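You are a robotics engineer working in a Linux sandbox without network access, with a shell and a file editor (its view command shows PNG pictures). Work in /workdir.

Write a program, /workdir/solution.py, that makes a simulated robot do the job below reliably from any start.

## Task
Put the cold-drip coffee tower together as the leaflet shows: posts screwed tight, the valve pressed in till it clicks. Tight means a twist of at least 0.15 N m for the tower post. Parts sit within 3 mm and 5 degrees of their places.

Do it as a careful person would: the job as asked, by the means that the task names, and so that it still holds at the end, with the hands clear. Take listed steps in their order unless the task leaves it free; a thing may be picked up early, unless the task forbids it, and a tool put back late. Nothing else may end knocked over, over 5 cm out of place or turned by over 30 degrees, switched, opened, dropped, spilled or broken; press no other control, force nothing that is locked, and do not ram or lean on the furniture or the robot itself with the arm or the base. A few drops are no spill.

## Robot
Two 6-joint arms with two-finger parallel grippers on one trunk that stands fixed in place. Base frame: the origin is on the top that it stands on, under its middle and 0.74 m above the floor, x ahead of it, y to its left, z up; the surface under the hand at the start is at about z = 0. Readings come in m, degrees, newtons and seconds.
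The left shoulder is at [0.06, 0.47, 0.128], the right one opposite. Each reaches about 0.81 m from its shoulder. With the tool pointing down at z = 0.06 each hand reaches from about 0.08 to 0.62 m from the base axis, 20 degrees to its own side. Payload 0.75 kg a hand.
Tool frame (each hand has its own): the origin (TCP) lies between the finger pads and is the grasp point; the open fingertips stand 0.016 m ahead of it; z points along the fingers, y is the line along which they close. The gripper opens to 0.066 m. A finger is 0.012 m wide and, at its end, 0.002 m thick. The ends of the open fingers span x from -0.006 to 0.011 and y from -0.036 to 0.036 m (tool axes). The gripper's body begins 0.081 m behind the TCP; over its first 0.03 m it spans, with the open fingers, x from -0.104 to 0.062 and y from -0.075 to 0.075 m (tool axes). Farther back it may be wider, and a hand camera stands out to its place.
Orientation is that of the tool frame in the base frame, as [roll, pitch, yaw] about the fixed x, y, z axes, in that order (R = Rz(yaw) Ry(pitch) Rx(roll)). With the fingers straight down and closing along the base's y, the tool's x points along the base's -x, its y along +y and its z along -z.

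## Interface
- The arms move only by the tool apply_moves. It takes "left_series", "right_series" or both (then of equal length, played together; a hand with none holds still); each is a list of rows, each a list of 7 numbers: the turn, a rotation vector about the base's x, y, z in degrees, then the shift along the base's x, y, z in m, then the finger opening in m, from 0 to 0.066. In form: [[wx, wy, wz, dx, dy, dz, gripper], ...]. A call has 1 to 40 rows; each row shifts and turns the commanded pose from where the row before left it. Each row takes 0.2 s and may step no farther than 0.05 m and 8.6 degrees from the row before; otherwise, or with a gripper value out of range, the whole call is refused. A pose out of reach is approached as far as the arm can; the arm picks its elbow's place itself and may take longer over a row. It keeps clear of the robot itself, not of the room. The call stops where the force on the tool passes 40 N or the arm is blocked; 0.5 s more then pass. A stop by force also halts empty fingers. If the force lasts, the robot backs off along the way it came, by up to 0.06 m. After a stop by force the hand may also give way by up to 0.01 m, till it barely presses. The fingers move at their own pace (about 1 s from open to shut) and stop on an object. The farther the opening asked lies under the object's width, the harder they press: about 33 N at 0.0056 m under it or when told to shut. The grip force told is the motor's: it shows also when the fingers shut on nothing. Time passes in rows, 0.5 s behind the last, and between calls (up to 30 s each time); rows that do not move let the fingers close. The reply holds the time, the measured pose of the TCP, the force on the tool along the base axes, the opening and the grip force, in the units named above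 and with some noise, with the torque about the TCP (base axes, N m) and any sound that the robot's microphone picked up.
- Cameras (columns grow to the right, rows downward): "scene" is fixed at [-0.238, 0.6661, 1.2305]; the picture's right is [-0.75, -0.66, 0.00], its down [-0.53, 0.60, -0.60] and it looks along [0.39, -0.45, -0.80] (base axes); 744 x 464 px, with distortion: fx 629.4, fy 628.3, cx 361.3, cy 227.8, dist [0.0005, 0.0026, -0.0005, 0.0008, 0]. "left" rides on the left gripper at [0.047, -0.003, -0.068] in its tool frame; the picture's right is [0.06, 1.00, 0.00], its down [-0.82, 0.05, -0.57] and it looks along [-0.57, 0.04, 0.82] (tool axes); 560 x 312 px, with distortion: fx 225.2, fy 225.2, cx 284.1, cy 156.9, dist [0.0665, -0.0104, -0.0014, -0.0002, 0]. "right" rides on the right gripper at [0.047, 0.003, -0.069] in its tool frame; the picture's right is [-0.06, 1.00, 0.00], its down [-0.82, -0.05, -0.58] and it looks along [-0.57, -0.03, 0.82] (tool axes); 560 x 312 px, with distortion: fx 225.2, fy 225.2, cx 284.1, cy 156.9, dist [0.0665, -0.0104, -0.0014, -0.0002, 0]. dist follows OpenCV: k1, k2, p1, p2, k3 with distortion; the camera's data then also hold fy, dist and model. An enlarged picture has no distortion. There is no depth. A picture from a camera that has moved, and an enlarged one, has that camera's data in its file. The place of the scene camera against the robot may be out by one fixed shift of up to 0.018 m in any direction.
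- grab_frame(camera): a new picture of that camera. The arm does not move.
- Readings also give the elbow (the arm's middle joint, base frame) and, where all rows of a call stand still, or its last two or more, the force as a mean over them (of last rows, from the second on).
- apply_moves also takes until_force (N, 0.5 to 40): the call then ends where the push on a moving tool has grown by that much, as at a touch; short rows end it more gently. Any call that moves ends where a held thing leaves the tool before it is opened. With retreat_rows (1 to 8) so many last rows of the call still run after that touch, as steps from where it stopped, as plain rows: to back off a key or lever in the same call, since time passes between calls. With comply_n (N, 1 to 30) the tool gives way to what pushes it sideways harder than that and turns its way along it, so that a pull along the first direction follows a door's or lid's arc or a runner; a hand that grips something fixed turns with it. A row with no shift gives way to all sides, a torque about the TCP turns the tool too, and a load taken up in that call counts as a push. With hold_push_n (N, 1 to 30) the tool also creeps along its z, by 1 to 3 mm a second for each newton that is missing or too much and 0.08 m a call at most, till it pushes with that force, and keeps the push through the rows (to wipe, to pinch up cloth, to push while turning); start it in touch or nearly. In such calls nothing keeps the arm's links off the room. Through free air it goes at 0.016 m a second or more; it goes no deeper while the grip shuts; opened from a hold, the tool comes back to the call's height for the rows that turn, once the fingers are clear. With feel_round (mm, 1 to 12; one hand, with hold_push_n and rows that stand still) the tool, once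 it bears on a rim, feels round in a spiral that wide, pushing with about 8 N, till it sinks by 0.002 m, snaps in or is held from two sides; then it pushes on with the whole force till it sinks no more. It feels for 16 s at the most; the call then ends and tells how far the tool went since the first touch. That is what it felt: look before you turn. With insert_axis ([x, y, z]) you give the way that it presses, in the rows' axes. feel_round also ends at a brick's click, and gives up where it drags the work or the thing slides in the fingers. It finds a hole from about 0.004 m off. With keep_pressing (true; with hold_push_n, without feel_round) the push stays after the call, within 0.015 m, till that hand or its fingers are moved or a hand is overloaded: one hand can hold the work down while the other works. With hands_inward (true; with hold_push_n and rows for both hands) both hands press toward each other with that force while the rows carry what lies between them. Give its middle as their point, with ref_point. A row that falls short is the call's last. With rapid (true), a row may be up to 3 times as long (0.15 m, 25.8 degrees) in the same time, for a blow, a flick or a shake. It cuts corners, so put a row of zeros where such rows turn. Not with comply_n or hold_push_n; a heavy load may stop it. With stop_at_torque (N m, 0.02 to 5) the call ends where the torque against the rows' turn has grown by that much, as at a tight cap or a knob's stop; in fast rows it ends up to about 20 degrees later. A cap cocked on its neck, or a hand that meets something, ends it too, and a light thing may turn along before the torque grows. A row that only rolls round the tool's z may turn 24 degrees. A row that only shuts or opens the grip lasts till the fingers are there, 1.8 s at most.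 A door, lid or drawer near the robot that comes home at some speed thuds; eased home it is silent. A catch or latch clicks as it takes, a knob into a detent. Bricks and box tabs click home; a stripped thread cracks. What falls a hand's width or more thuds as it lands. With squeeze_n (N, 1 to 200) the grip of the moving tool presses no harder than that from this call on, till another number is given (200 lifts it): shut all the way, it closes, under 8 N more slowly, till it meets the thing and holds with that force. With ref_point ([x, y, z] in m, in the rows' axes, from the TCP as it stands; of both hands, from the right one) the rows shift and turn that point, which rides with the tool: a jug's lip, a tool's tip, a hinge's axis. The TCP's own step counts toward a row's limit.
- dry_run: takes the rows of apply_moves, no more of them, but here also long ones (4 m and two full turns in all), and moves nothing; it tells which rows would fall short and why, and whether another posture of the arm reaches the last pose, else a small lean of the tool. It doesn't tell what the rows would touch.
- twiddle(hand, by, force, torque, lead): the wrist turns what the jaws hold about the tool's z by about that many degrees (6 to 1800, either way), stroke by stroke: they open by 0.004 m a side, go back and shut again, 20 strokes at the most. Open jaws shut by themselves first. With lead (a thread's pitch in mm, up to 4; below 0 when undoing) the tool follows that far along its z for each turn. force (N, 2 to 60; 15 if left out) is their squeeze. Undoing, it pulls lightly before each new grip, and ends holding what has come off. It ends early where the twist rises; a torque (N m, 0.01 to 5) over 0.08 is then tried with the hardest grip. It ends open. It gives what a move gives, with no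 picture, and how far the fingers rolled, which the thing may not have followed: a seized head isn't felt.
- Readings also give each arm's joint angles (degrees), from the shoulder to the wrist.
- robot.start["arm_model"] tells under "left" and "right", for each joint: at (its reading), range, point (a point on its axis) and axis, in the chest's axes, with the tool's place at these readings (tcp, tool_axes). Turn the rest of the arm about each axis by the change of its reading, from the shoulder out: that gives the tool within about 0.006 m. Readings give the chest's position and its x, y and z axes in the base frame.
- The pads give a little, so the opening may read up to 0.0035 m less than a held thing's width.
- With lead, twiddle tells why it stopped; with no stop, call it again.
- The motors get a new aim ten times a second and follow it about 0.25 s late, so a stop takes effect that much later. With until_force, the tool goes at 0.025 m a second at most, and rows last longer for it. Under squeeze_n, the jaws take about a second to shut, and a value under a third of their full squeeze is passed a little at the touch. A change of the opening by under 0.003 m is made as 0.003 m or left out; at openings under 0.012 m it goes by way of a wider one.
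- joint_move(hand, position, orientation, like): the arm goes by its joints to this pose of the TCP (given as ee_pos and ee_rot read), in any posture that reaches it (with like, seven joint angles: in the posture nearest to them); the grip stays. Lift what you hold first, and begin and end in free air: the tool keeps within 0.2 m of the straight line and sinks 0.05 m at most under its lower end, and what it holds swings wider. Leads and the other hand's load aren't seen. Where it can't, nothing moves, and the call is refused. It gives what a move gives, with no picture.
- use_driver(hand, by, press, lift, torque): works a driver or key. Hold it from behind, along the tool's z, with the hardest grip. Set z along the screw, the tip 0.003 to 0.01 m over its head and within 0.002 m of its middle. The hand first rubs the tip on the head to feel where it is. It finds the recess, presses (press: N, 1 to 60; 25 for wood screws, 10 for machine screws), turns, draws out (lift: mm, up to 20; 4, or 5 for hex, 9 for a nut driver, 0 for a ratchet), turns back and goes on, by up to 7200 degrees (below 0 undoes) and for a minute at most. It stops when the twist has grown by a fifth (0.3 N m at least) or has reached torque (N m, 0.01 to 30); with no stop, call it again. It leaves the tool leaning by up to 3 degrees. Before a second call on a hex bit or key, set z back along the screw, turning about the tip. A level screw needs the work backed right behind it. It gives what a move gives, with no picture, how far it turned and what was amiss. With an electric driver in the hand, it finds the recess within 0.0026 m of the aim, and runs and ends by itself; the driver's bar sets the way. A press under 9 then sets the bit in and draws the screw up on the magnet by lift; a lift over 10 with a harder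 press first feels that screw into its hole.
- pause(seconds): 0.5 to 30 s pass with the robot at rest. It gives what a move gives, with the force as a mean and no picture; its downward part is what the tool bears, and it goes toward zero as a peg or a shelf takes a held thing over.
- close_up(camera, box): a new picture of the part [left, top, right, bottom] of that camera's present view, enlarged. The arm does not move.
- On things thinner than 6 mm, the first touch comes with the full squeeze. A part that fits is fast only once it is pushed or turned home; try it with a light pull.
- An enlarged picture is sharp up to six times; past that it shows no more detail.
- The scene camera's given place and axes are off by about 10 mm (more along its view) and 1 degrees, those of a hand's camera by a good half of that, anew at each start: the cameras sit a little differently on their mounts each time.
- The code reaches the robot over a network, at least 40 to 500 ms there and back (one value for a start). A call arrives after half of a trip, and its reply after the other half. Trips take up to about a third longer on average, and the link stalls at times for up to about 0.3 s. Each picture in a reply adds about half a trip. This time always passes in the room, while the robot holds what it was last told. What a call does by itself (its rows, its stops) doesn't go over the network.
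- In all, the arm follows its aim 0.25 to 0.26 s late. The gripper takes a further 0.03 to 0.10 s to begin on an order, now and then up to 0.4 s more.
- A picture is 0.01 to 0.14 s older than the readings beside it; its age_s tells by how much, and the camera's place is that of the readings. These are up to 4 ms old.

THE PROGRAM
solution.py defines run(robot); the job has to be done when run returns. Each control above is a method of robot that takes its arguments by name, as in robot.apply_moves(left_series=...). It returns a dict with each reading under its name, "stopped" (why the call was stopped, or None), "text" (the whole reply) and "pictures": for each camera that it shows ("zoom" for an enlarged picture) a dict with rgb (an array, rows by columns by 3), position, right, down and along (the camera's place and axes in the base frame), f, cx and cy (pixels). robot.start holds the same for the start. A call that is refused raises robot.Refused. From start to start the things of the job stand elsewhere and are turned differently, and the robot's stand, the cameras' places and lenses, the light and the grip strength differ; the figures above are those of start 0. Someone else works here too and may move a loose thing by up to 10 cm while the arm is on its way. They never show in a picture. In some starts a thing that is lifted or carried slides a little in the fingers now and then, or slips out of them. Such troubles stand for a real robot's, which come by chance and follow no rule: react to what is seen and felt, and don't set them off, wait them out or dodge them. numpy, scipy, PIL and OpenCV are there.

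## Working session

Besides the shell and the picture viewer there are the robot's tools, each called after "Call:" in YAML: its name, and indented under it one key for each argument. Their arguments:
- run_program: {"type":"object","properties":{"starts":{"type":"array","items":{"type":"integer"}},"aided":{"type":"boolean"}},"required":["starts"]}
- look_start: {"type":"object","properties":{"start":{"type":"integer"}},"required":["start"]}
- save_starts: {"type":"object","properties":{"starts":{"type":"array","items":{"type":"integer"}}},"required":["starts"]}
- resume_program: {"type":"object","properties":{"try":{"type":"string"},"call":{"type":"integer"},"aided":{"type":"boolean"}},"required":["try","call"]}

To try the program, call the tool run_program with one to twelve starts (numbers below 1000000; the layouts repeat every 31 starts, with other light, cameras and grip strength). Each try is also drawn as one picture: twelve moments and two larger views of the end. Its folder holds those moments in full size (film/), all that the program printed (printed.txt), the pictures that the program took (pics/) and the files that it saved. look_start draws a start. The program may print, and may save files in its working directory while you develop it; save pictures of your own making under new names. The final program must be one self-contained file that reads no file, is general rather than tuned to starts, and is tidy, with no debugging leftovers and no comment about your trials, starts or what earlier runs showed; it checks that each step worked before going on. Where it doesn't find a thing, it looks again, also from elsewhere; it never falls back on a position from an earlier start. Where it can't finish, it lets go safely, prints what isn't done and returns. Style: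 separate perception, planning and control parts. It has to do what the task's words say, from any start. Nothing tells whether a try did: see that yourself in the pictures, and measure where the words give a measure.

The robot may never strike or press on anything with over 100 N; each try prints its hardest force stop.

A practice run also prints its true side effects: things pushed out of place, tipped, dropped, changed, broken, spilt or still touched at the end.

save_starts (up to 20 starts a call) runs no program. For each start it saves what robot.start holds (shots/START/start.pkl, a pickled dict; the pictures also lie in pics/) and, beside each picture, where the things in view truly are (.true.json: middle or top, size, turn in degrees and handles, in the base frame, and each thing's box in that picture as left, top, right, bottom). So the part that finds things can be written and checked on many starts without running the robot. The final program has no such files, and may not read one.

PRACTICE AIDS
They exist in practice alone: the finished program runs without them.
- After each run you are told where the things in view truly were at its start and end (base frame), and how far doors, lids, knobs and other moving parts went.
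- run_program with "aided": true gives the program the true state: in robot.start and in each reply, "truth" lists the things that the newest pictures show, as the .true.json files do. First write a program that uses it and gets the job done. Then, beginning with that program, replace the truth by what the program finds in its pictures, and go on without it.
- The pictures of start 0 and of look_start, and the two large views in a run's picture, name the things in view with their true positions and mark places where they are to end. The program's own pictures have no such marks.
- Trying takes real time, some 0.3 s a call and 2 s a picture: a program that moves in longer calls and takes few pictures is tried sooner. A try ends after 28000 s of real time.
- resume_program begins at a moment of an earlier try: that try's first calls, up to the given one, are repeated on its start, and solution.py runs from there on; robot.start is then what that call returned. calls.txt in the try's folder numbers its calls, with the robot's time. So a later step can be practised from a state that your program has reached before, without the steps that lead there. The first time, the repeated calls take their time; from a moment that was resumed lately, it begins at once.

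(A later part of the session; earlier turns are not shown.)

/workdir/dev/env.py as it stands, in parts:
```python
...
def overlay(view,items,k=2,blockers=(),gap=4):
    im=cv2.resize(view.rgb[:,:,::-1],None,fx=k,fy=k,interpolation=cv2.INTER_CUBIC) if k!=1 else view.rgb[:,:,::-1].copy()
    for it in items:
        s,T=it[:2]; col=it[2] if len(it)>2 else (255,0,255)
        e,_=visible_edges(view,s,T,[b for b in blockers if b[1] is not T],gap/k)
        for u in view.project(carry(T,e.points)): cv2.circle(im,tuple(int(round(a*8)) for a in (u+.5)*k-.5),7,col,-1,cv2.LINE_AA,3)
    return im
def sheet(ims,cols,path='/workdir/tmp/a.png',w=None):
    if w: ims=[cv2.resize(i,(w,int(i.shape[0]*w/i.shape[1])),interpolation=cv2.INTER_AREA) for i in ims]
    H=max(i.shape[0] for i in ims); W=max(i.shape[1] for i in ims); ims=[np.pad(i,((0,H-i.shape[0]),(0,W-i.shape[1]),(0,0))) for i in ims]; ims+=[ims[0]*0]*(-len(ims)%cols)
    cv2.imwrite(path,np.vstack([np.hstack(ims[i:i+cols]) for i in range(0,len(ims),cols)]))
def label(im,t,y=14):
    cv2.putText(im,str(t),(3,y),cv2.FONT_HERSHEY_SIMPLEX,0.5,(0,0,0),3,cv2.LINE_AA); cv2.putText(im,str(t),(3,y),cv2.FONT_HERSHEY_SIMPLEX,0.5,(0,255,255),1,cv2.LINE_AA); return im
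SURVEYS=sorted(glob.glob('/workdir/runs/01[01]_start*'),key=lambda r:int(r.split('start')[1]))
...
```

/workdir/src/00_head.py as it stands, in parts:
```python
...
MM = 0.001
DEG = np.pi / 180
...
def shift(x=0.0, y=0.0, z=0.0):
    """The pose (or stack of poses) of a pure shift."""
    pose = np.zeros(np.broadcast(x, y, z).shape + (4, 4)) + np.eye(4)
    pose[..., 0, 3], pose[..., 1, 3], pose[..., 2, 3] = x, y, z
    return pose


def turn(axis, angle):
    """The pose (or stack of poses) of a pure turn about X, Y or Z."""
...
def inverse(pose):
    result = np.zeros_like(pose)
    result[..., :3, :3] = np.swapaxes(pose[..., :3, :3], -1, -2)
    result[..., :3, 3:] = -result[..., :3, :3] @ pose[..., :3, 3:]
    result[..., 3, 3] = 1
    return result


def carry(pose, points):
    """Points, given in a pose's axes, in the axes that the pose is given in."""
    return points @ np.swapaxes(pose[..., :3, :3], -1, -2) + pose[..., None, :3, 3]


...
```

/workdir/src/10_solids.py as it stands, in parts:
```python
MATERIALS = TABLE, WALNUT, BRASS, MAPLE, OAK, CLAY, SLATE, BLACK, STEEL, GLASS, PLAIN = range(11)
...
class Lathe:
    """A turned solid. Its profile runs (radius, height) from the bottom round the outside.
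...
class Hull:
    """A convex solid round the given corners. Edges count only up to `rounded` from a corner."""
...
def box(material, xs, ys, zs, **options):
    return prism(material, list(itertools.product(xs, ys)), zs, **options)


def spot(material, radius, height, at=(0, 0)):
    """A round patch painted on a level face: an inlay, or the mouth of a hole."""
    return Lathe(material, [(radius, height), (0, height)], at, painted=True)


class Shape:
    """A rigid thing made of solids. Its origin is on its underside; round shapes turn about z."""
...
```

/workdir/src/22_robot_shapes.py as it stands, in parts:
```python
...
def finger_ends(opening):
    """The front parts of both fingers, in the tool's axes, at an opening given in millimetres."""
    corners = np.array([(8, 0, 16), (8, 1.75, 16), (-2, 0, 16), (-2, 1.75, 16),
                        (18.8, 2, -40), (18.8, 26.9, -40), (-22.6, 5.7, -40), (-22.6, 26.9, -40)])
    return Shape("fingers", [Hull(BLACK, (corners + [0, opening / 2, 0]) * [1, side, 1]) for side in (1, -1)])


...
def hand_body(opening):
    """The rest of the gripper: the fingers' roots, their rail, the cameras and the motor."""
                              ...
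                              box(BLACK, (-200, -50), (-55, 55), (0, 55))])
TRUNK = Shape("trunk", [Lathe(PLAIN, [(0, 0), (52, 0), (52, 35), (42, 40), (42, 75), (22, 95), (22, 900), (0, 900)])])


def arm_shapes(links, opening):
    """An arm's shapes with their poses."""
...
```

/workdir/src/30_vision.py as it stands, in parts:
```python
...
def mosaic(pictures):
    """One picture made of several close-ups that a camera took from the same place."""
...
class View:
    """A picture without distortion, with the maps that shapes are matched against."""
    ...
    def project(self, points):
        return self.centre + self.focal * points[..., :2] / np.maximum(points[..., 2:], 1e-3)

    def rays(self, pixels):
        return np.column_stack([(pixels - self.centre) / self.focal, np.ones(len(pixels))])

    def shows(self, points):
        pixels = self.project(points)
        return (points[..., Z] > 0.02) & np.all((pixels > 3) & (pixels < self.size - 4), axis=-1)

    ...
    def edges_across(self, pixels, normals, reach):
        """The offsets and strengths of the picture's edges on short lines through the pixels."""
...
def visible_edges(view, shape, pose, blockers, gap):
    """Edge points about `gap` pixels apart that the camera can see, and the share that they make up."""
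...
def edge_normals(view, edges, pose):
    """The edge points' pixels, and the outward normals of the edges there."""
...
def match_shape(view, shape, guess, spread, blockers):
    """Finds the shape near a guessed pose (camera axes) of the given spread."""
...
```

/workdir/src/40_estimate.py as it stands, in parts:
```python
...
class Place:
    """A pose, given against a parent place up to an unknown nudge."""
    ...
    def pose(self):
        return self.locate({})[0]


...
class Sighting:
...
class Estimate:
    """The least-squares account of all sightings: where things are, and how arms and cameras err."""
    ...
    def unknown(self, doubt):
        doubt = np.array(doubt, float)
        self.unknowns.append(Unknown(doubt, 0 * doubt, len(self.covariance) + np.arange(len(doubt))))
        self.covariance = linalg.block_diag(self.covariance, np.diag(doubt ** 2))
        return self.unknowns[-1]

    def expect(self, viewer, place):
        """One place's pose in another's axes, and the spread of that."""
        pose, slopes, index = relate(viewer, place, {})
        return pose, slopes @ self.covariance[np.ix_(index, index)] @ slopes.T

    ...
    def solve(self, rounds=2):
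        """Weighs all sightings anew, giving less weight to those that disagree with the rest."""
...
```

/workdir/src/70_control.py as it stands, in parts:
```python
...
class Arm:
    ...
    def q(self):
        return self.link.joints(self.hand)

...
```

View /workdir/tmp/m2.png

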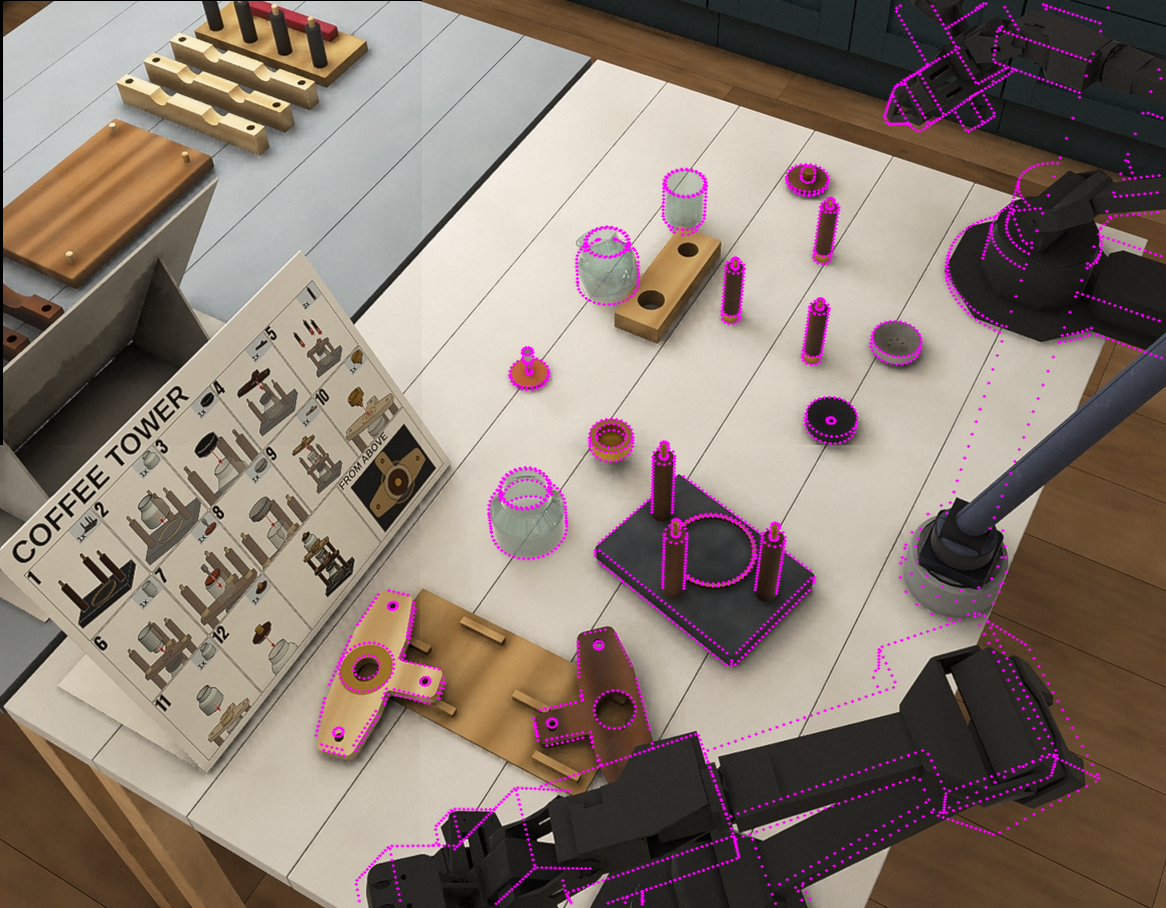

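View /workdir/tmp/m0.png

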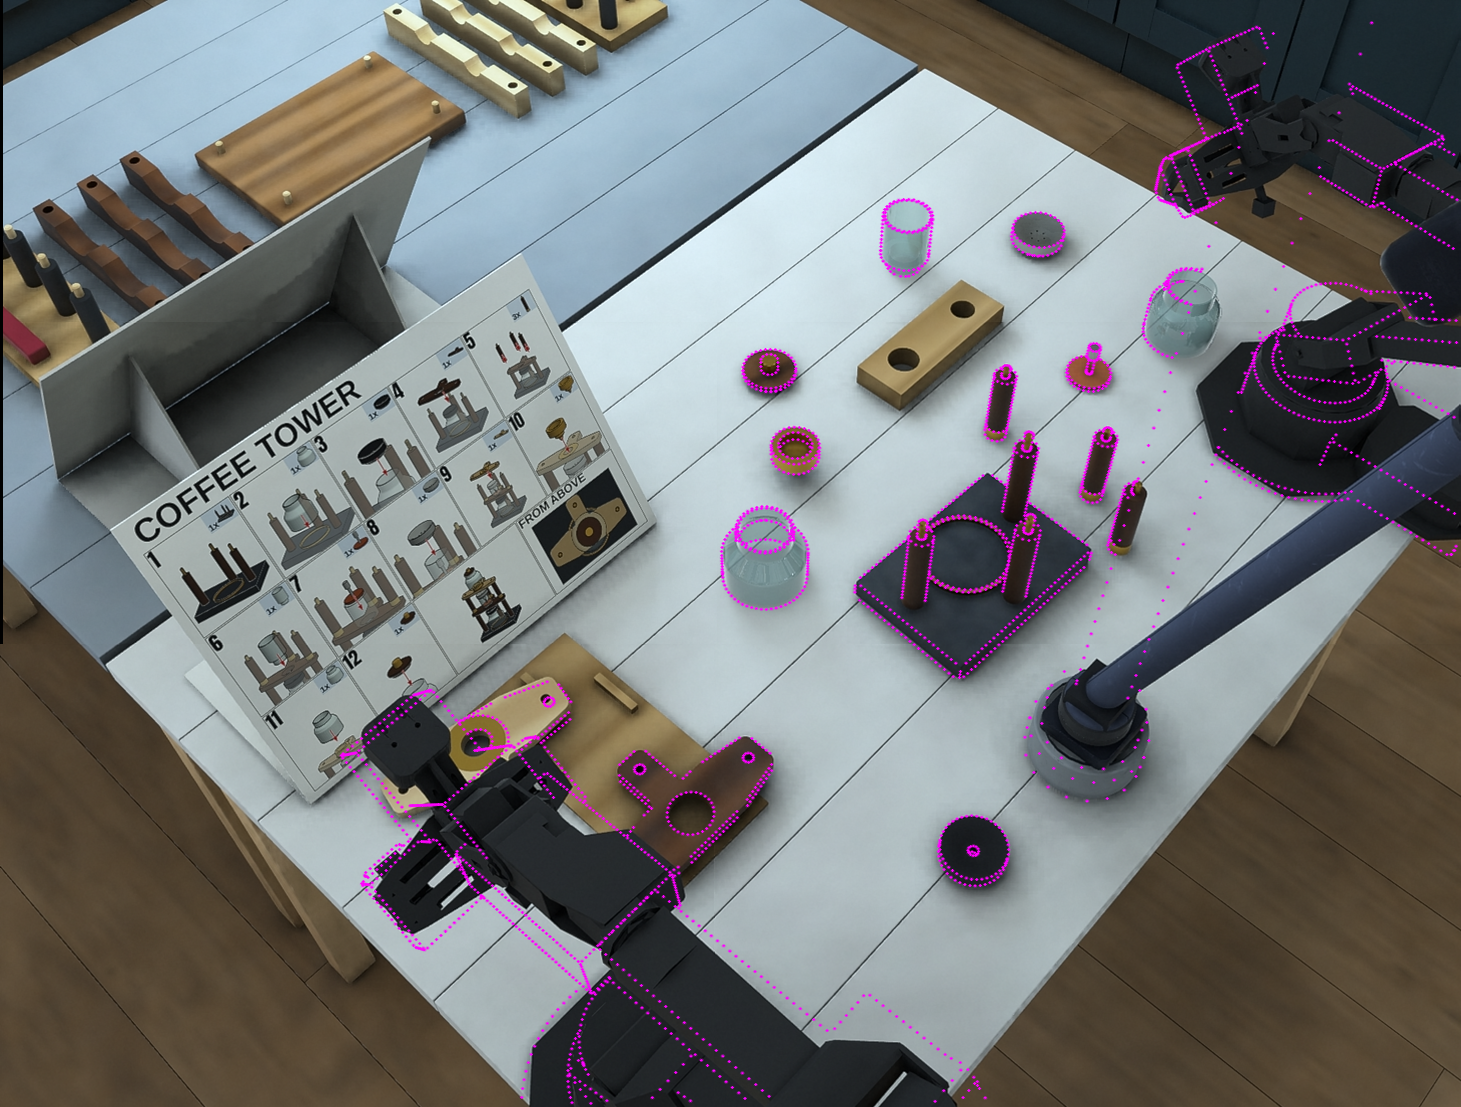

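```bash
cd /workdir && cat > /tmp/t0.py <<'E'
exec(open('/workdir/dev/env.py').read())
b=pickle.load(open('/workdir/tmp/boot2.pkl','rb'))
def get(n):
    r=[r for r in SURVEYS if r.endswith('start%d'%n)][0]; d=pickle.load(open(r+'/log.pkl','rb')); v=View(mosaic([l['pic'] for l in d['log'] if l['tag']=='tile'])); return v,b[r]['views'][0][1],d
def onplane(v,C,u,ax,val):
    d=C[:3,:3]@v.rays(np.array([u],float))[0]; return (C[:3,3]+d*(val-C[ax,3])/d[ax])/MM
for n,us in ((2,[(1166,368),(1060,445),(975,510)]),(0,[(1461,438),(1250,585),(1110,685)]),(4,[(1460,155),(1320,315),(1205,455)])):
    v,C,d=get(n); print(n,C[:3,3],[onplane(v,C,u,1,0).round() for u in us])
ims=[];ims2=[]
for n in (0,2,5,6,8,10,11,16):
    v,C,d=get(n); t=[t for t in d['start']['truth'] if t['name']=='leaflet'][0]
    L=shift(t['centre'][0],t['centre'][1])@turn(Z,t['yaw']*DEG)
    # top view at z=12 / 22
    gx,gy=np.meshgrid(np.arange(0.7,-0.0,-0.0015),np.arange(0.6,-0.6,-0.0015),indexing='ij'); P=np.stack([gx,gy,0*gx+0.012],-1)
    u=v.project(carry(inverse(C),P.reshape(-1,3))).reshape(*gx.shape,2).astype(np.float32); ims.append(label(cv2.remap(v.rgb[:,:,::-1].copy(),u[...,0],u[...,1],cv2.INTER_LINEAR),n))
    print(n,t)
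sheet(ims,2)
v,C,d=get(2); t=[t for t in d['start']['truth'] if t['name']=='leaflet'][0]; L=shift(t['centre'][0],t['centre'][1])@turn(Z,t['yaw']*DEG)
for u,z in (((302,251),.265),((450,467),0.003),((207,771),0.003),((58,686),0)): print(carry(inverse(L),onplane(v,C,u,2,z)[None]*MM)/MM)
v,C,d=get(0); t=[t for t in d['start']['truth'] if t['name']=='leaflet'][0]; L=shift(t['centre'][0],t['centre'][1])@turn(Z,t['yaw']*DEG)
for u,z in (((521,254),.265),((110,525),.265),((655,524),0.003),((310,801),0.003),((185,677),0)): print(carry(inverse(L),onplane(v,C,u,2,z)[None]*MM)/MM)
E
python3 /tmp/t0.py
```

```text
2 [-0.07  0.83  1.21] [array([-107.,    0.,  393.]), array([-54.,   0., 259.]), array([ -3.,   0., 123.])]
0 [-0.25  0.67  1.23] [array([-154.,    0.,  556.]), array([-78.,   0., 335.]), array([ -6.,   0., 116.])]
4 [-0.19  0.74  0.69] [array([-93.,   0., 383.]), array([-51.,   0., 255.]), array([ -7.,   0., 112.])]
0 {'name': 'leaflet', 'centre': [0.556, 0.289, 0.133], 'size': [0.42, 0.193, 0.265], 'yaw': -91.0, 'tilt': 0, 'foot_top_z': [0.0, 0.265]}
2 {'name': 'leaflet', 'centre': [0.64, 0.338, 0.133], 'size': [0.42, 0.193, 0.265], 'yaw': -90.0, 'tilt': 0, 'foot_top_z': [0.0, 0.265]}
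5 {'name': 'leaflet', 'centre': [0.655, 0.327, 0.133], 'size': [0.42, 0.193, 0.265], 'yaw': -90.0, 'tilt': 0, 'foot_top_z': [0.0, 0.265]}Traceback (most recent call last):
  File "/tmp/t0.py", line 11, in <module>
    v,C,d=get(n); t=[t for t in d['start']['truth'] if t['name']=='leaflet'][0]
                    ~~~~~~~~~~~~~~~~~~~~~~~~~~~~~~~~~~~~~~~~~~~~~~~~~~~~~~~~^^^
IndexError: list index out of range
```

```bash
cd /workdir && sed -i "s/    v,C,d=get(n); t=\[t for t in d\['start'\]\['truth'\] if t\['name'\]=='leaflet'\]\[0\]$/    v,C,d=get(n); t=[t for l in [d['start']]+d['log'] for t in l['truth'] or [] if t['name']=='leaflet'][0]/; s/^    print(n,t)/    print(n,t['centre'],t['yaw'])/" /tmp/t0.py && python3 /tmp/t0.py | tail -n +4
```

```text
0 [0.556, 0.289, 0.133] -91.0
2 [0.64, 0.338, 0.133] -90.0
5 [0.655, 0.327, 0.133] -90.0
6 [0.651, 0.341, 0.133] -90.0
8 [0.605, 0.247, 0.133] -88.0
10 [0.654, 0.34, 0.133] -90.0
11 [0.592, 0.331, 0.133] -90.0
16 [0.55, 0.199, 0.133] -87.0
[[208.55  52.78 265.  ]]
[[202.95 -98.43   3.  ]]
[[-211.11  -95.47    3.  ]]
[[-212.63   96.24    0.  ]]
[[208.55  55.92 265.  ]]
[[-209.2    57.61  265.  ]]
[[206.71 -94.98   3.  ]]
[[-209.1   -94.79    3.  ]]
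[[-212.45   93.59    0.  ]]
```

View /workdir/tmp/a.png

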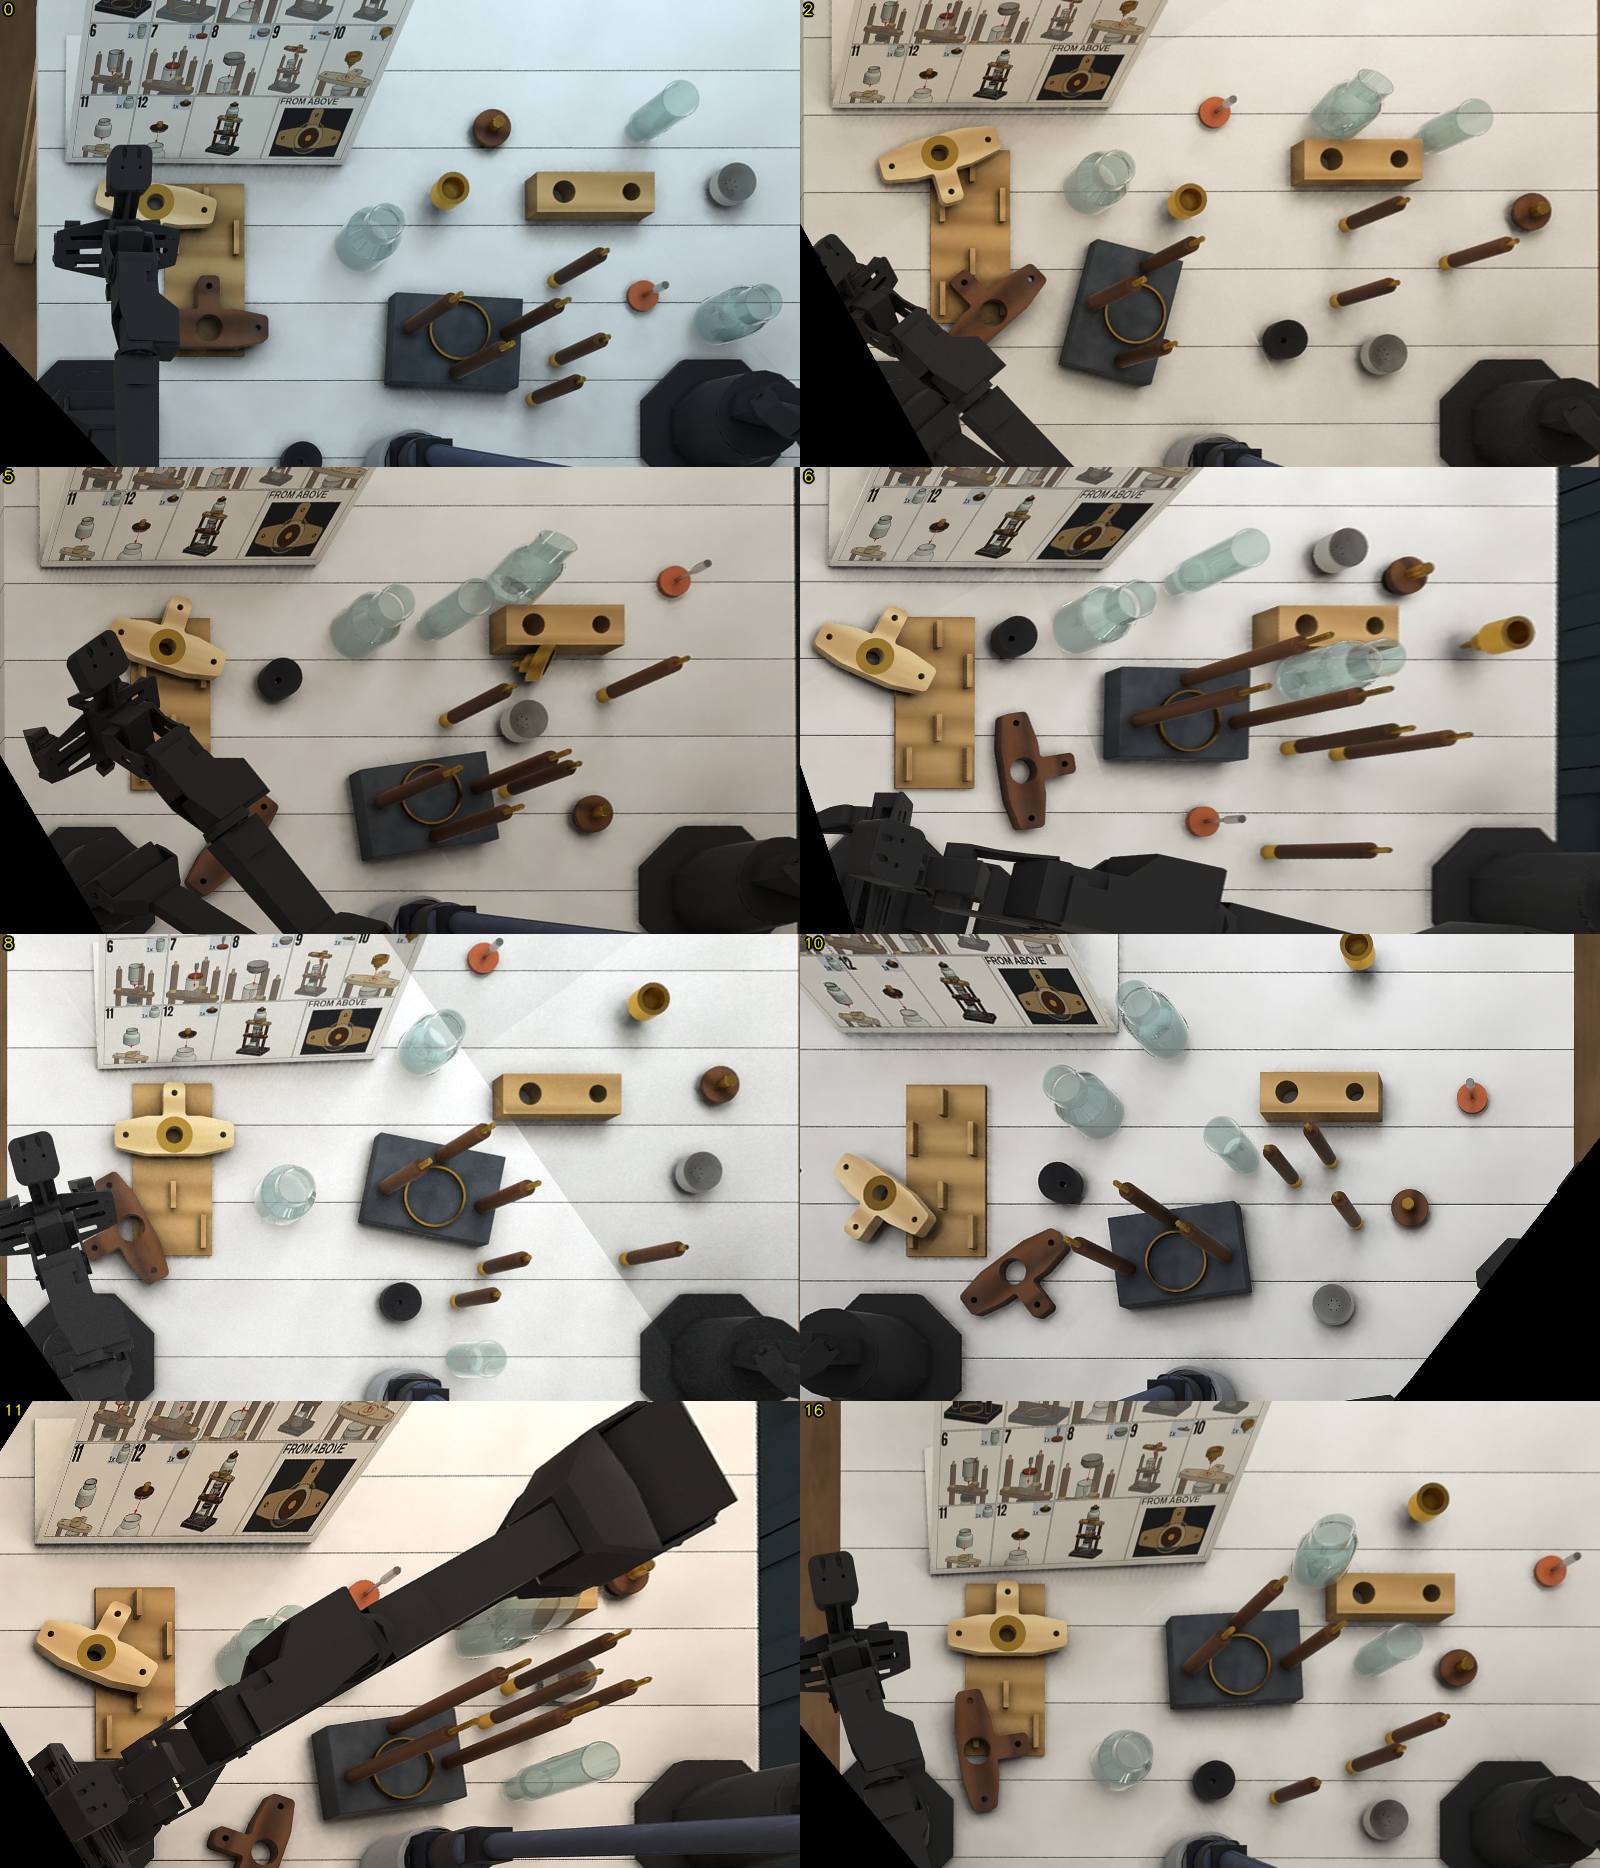

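```bash
cd /workdir && python3 - <<'E'
s=open('src/22_robot_shapes.py').read()
s=s.replace('''TRUNK = Shape("trunk", [Lathe(PLAIN, [(0, 0), (52, 0), (52, 35), (42, 40), (42, 75), (22, 95), (22, 900), (0, 900)])])
''','''TRUNK = Shape("trunk", [
    Lathe(PLAIN, [(0, 0), (52, 0), (52, 35), (42, 40), (42, 75), (25, 125), (0, 125)]),
    Hull(PLAIN, [(35 - 0.34 * z + x, y, z) for z in (100, 700) for x, y in ((-22, 0), (22, 0), (0, -22), (0, 22))])])
''')
open('src/22_robot_shapes.py','w').write(s)
E
cat > src/14_furniture.py <<'E'


def printed(material, xs, heights):
    """A patch on the leaflet's leaning face."""
    return Hull(material, [(x, -97 + 0.574 * z - lift, z) for x in xs for z in heights for lift in (0.1, 0.2)], painted=True)


LEAFLET = Shape("leaflet", [
    Hull(PLAIN, [(x, y, z) for x in (-210, 210) for y, z in ((-97, 0), (55, 265), (58, 263), (-93, 0))]),
    printed(SLATE, (92, 194), (10, 68))])
RACK = Shape("rack", [box(OAK, (-130, 130), (-60, 60), (0, 3)),
                      *(box(OAK, (x - 20, x + 20), (y - 4, y + 4), (3, 12))
                        for x, y in ((100, 0), (45, -45), (45, 45), (-37, 0), (-92, -45), (-92, 45)))])
BLOCK = Shape("block", [box(OAK, (-30, 30), (-88, 88), (0, 24)),
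                        spot(PLAIN, 17, 24.02, (0, 50)), spot(PLAIN, 13.5, 24.02, (0, -50))])
E
cat >> dev/env.py <<'E'
def survey(n):
    r=[r for r in SURVEYS if r.endswith('start%d'%n)][0]; return r,pickle.load(open(r+'/log.pkl','rb'))
FLAT=np.full((64**3,len(MATERIALS)),76,np.uint8)
def survey_views(n):
    r,d=survey(n); b=pickle.load(open('/workdir/tmp/boot2.pkl','rb'))[r]
    vs=[View(mosaic([l['pic'] for l in d['log'] if l['tag']=='tile']))]+[View(l['pic']) for l in d['log'] if l['camera']!='scene']
    for v,(h,C,B) in zip(vs,b['views']): v.materials=FLAT; v.cam=C; v.hand=h
    return vs,d,b
E
cat > /tmp/t0.py <<'E'
exec(open('/workdir/dev/env.py').read())
vs,d,b=survey_views(10); t=[t for l in [d['start']]+d['log'] for t in l['truth'] or [] if t['name']=='leaflet'][0]
P={LEAFLET:shift(t['centre'][0],t['centre'][1])@turn(Z,t['yaw']*DEG),RACK:shift(.7-(1170.5-934)*.0015,.6-147*.0015),BLOCK:shift(.7-(1096-934)*.0015,.6-522*.0015)}
ims=[]
for s in P:
    E=Estimate(); p=Place(None,P[s],E.unknown([.004,.004,1e-4,1e-4,1e-4,.01] if s is not LEAFLET else [1e-3]*6)); L=[]
    for v in vs:
        c=Place(None,v.cam); g,sp=E.expect(c,p); B=[]
        if v.hand!='scene': B=[(finger_ends(66.),[x for x in b['views'][vs.index(v)][2] if x[0]=='fingers'][0 if v.hand=='left' else 1][1])]
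        m=match_shape(v,s,g,sp+np.diag([1e-3]*3+[.003]*3)**2,B) if v.shows(g[None,:3,3])[0] else None
        if m and m.support>.4: E.sightings.append(Sighting(c,p,m,False)); E.solve(); L.append((m.share*(v.focal/g[2,3]),v))
    print(s.name,p.pose[:3,3],p.unknown.value*1000,[(round(x.match.support,2),round(x.misfit)) for x in E.sightings])
    for _,v in sorted(L,key=lambda a:-a[0])[:3]:
        g=inverse(v.cam)@p.pose; u=v.project(carry(g,s.skin)); lo=np.clip(u.min(0)-15,0,v.size-10).astype(int); hi=np.clip(u.max(0)+15,10,v.size).astype(int); k=min(540/(hi-lo)[0],400/(hi-lo)[1])
        w=View(dict(rgb=cv2.resize(v.rgb[lo[1]:hi[1],lo[0]:hi[0]],None,fx=k,fy=k,interpolation=cv2.INTER_CUBIC),f=v.focal*k,cx=(v.centre[0]-lo[0]+.5)*k-.5,cy=(v.centre[1]-lo[1]+.5)*k-.5))
        ims.append(overlay(w,[(s,g)],1,gap=6))
sheet(ims,3)
E
python3 /tmp/t0.py
```

```text
leaflet [0.65 0.34 0.  ] [-2.55 -0.31  0.91 -0.3   0.27 -0.28] [(0.92, 4), (0.86, 7), (0.77, 146), (0.71, 21), (0.8, 1), (0.93, 3), (0.79, 7), (0.82, 9), (0.94, 5)]
rack [0.35 0.39 0.  ] [ 4.7   7.78  0.06  0.01 -0.01 -4.63] [(0.8, 112), (0.81, 232), (0.94, 225), (0.77, 41), (0.86, 18), (0.89, 18), (0.78, 16), (0.86, 17), (0.78, 31)]
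block [ 0.46 -0.18  0.  ] [-0.7  -1.99  0.22  0.01  0.01 -0.12] [(0.94, 78), (0.97, 4), (0.96, 6), (0.95, 5), (0.93, 7), (0.92, 7), (0.94, 6), (0.98, 39), (0.97, 71), (0.92, 85), (0.92, 30), (0.95, 12)]
```

View /workdir/tmp/a.png

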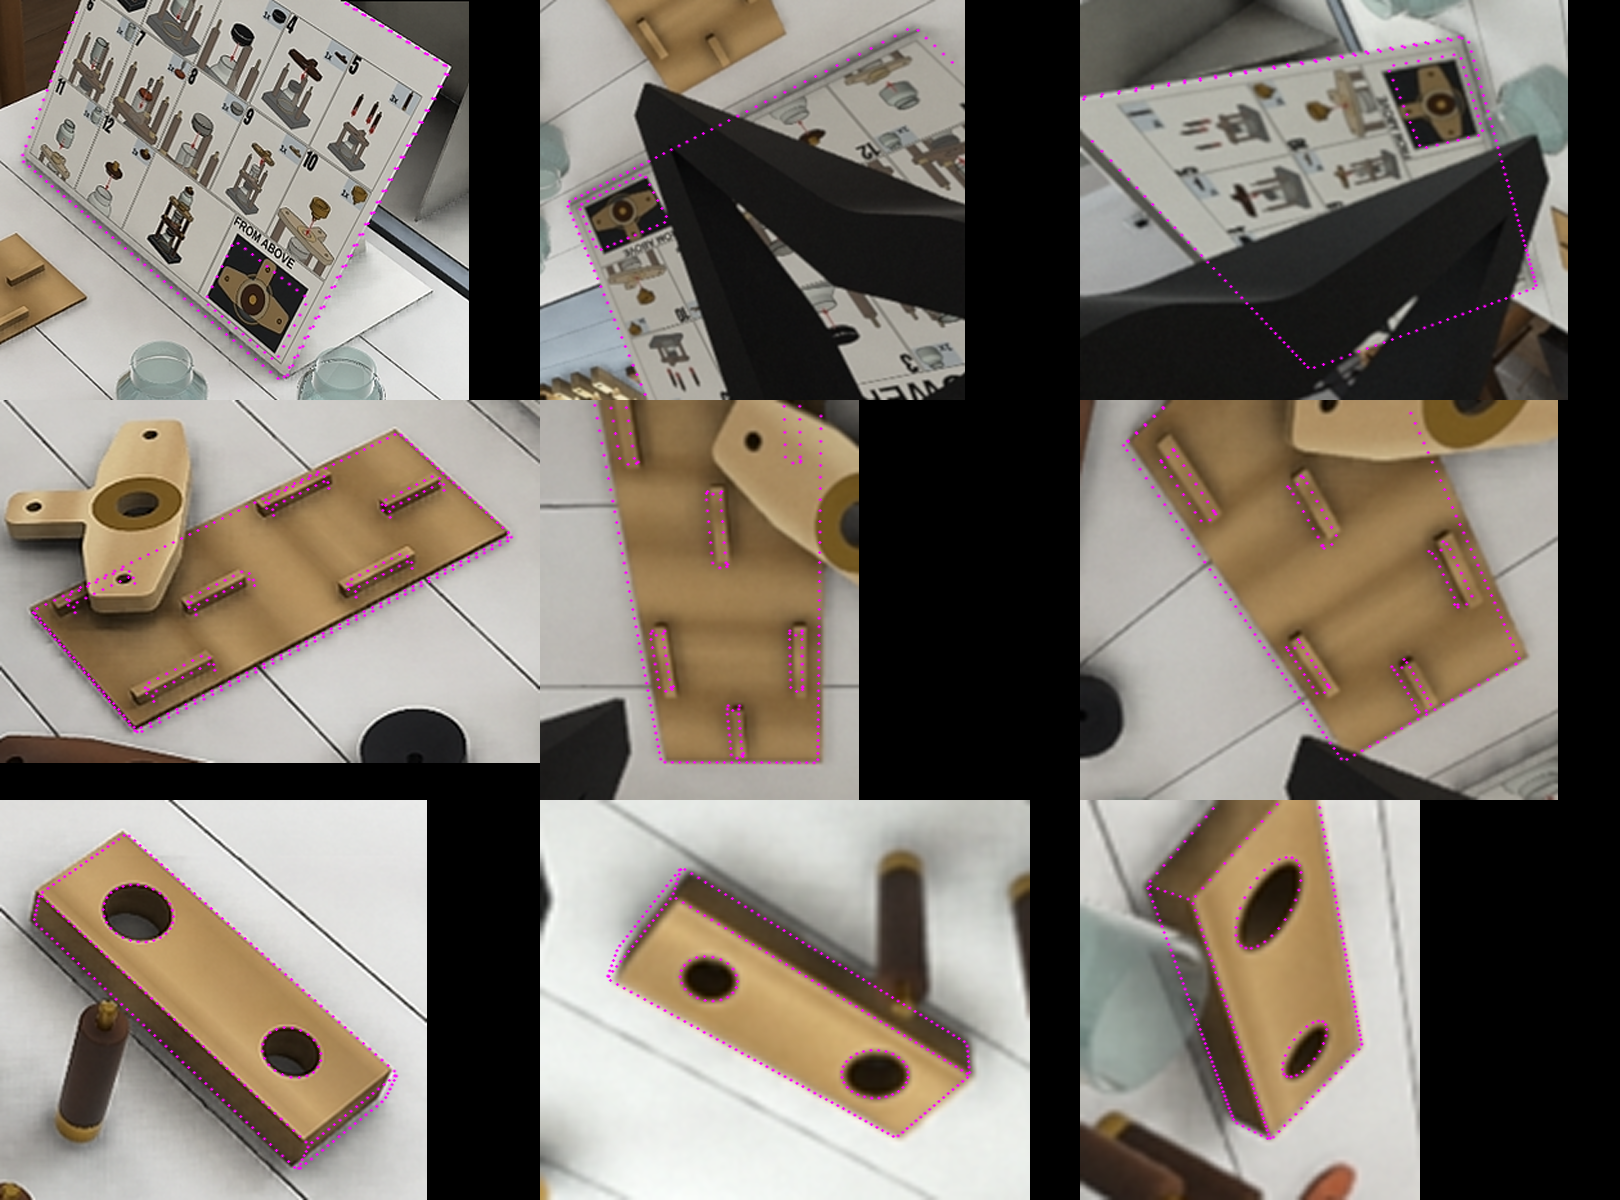

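```bash
cd /workdir && cat > /tmp/t0.py <<'E'
exec(open('/workdir/dev/env.py').read())
vs,d,b=survey_views(10)
def mk_rack(p): return Shape('r',[box(OAK,(-p[0],p[0]),(-p[1],p[1]),(0,p[2])),*(box(OAK,(x-p[3],x+p[3]),(y-p[4],y+p[4]),(p[2],12)) for x,y in ((p[5],0),(p[6],-p[7]),(p[6],p[7]),(p[8],0),(p[9],-p[7]),(p[9],p[7])))])
def mk_block(p): return Shape('b',[box(OAK,(-p[0],p[0]),(-p[1],p[1]),(0,p[2])),spot(PLAIN,p[3],p[2]+.02,(0,p[4])),spot(PLAIN,p[5],p[2]+.02,(0,p[6]))])
def mk_leaf(p): return Shape('l',[Hull(PLAIN,[(x,y,z) for x in (-210,210) for y,z in ((-97,0),(55,265),(58,263),(-93,0))]),printed(SLATE,(p[0],p[1]),(p[2],p[3]))])
for mk,p0,P in ((mk_block,[30,86,24,17,50,13.5,-50],shift(.4563,-.185)),(mk_rack,[130,59,3,21,4,101,44,45,-38,-94],shift(.350,.3873)),(mk_leaf,[92,194,16,76],shift(.6515,.340)@turn(Z,-np.pi/2))):
    x=np.r_[p0,0,0].astype(float); n=len(p0)
    V=[]
    for i,v in enumerate(vs):
        B=[]; g=inverse(v.cam)@P
        if v.hand!='scene': T=[q for q in b['views'][i][2] if q[0]=='fingers'][0 if v.hand=='left' else 1][1]; B=[(finger_ends(66.),T),(Shape('x',hand_body(66.).solids[:2]),T)]
        if v.shows(g[None,:3,3])[0] and v.focal/g[2,3]>480: V.append((v,B))
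    def score(x,sg):
        s=mk(x[:n]); Q=shift(x[n]*MM,x[n+1]*MM)@P; tot=0; cnt=0
        for v,B in V:
            g=inverse(v.cam)@Q; e,_=visible_edges(v,s,g,B,4)
            if len(e)<5: continue
            u,nn=edge_normals(v,e,g); o,c=v.edges_across(u,nn,6); tot+=np.sum((c**2/(c**2+36)*np.exp(-.5*(o/sg)**2)).max(1)); cnt+=len(e)
        return tot/cnt
    for st,sg in ((2,2),(1,1.2),(.5,.8)):
        cur=score(x,sg)
        for _ in range(2):
            for k in range(len(x)):
                for sgn in (1,-1):
                    while True:
                        y=x.copy(); y[k]+=sgn*st; c=score(y,sg) if y[2]>0.6 else 0
                        if c>cur+2e-4: x,cur=y,c
                        else: break
    print(len(V),x,cur)
E
time python3 /tmp/t0.py
```

```text
6 [ 30.   85.5  26.   17.   50.   13.5 -50.   -1.    0. ] 0.8125695605293224
4 [130.   57.    4.5  23.    8.  102.   43.   46.  -40.  -97.    0.    0. ] 0.5602834153036536
1 [ 91.5 189.5  15.   75.    0.5   0.5] 0.809224567242793
real	0m7.712s
user	0m7.760s
sys	0m0.157s
```

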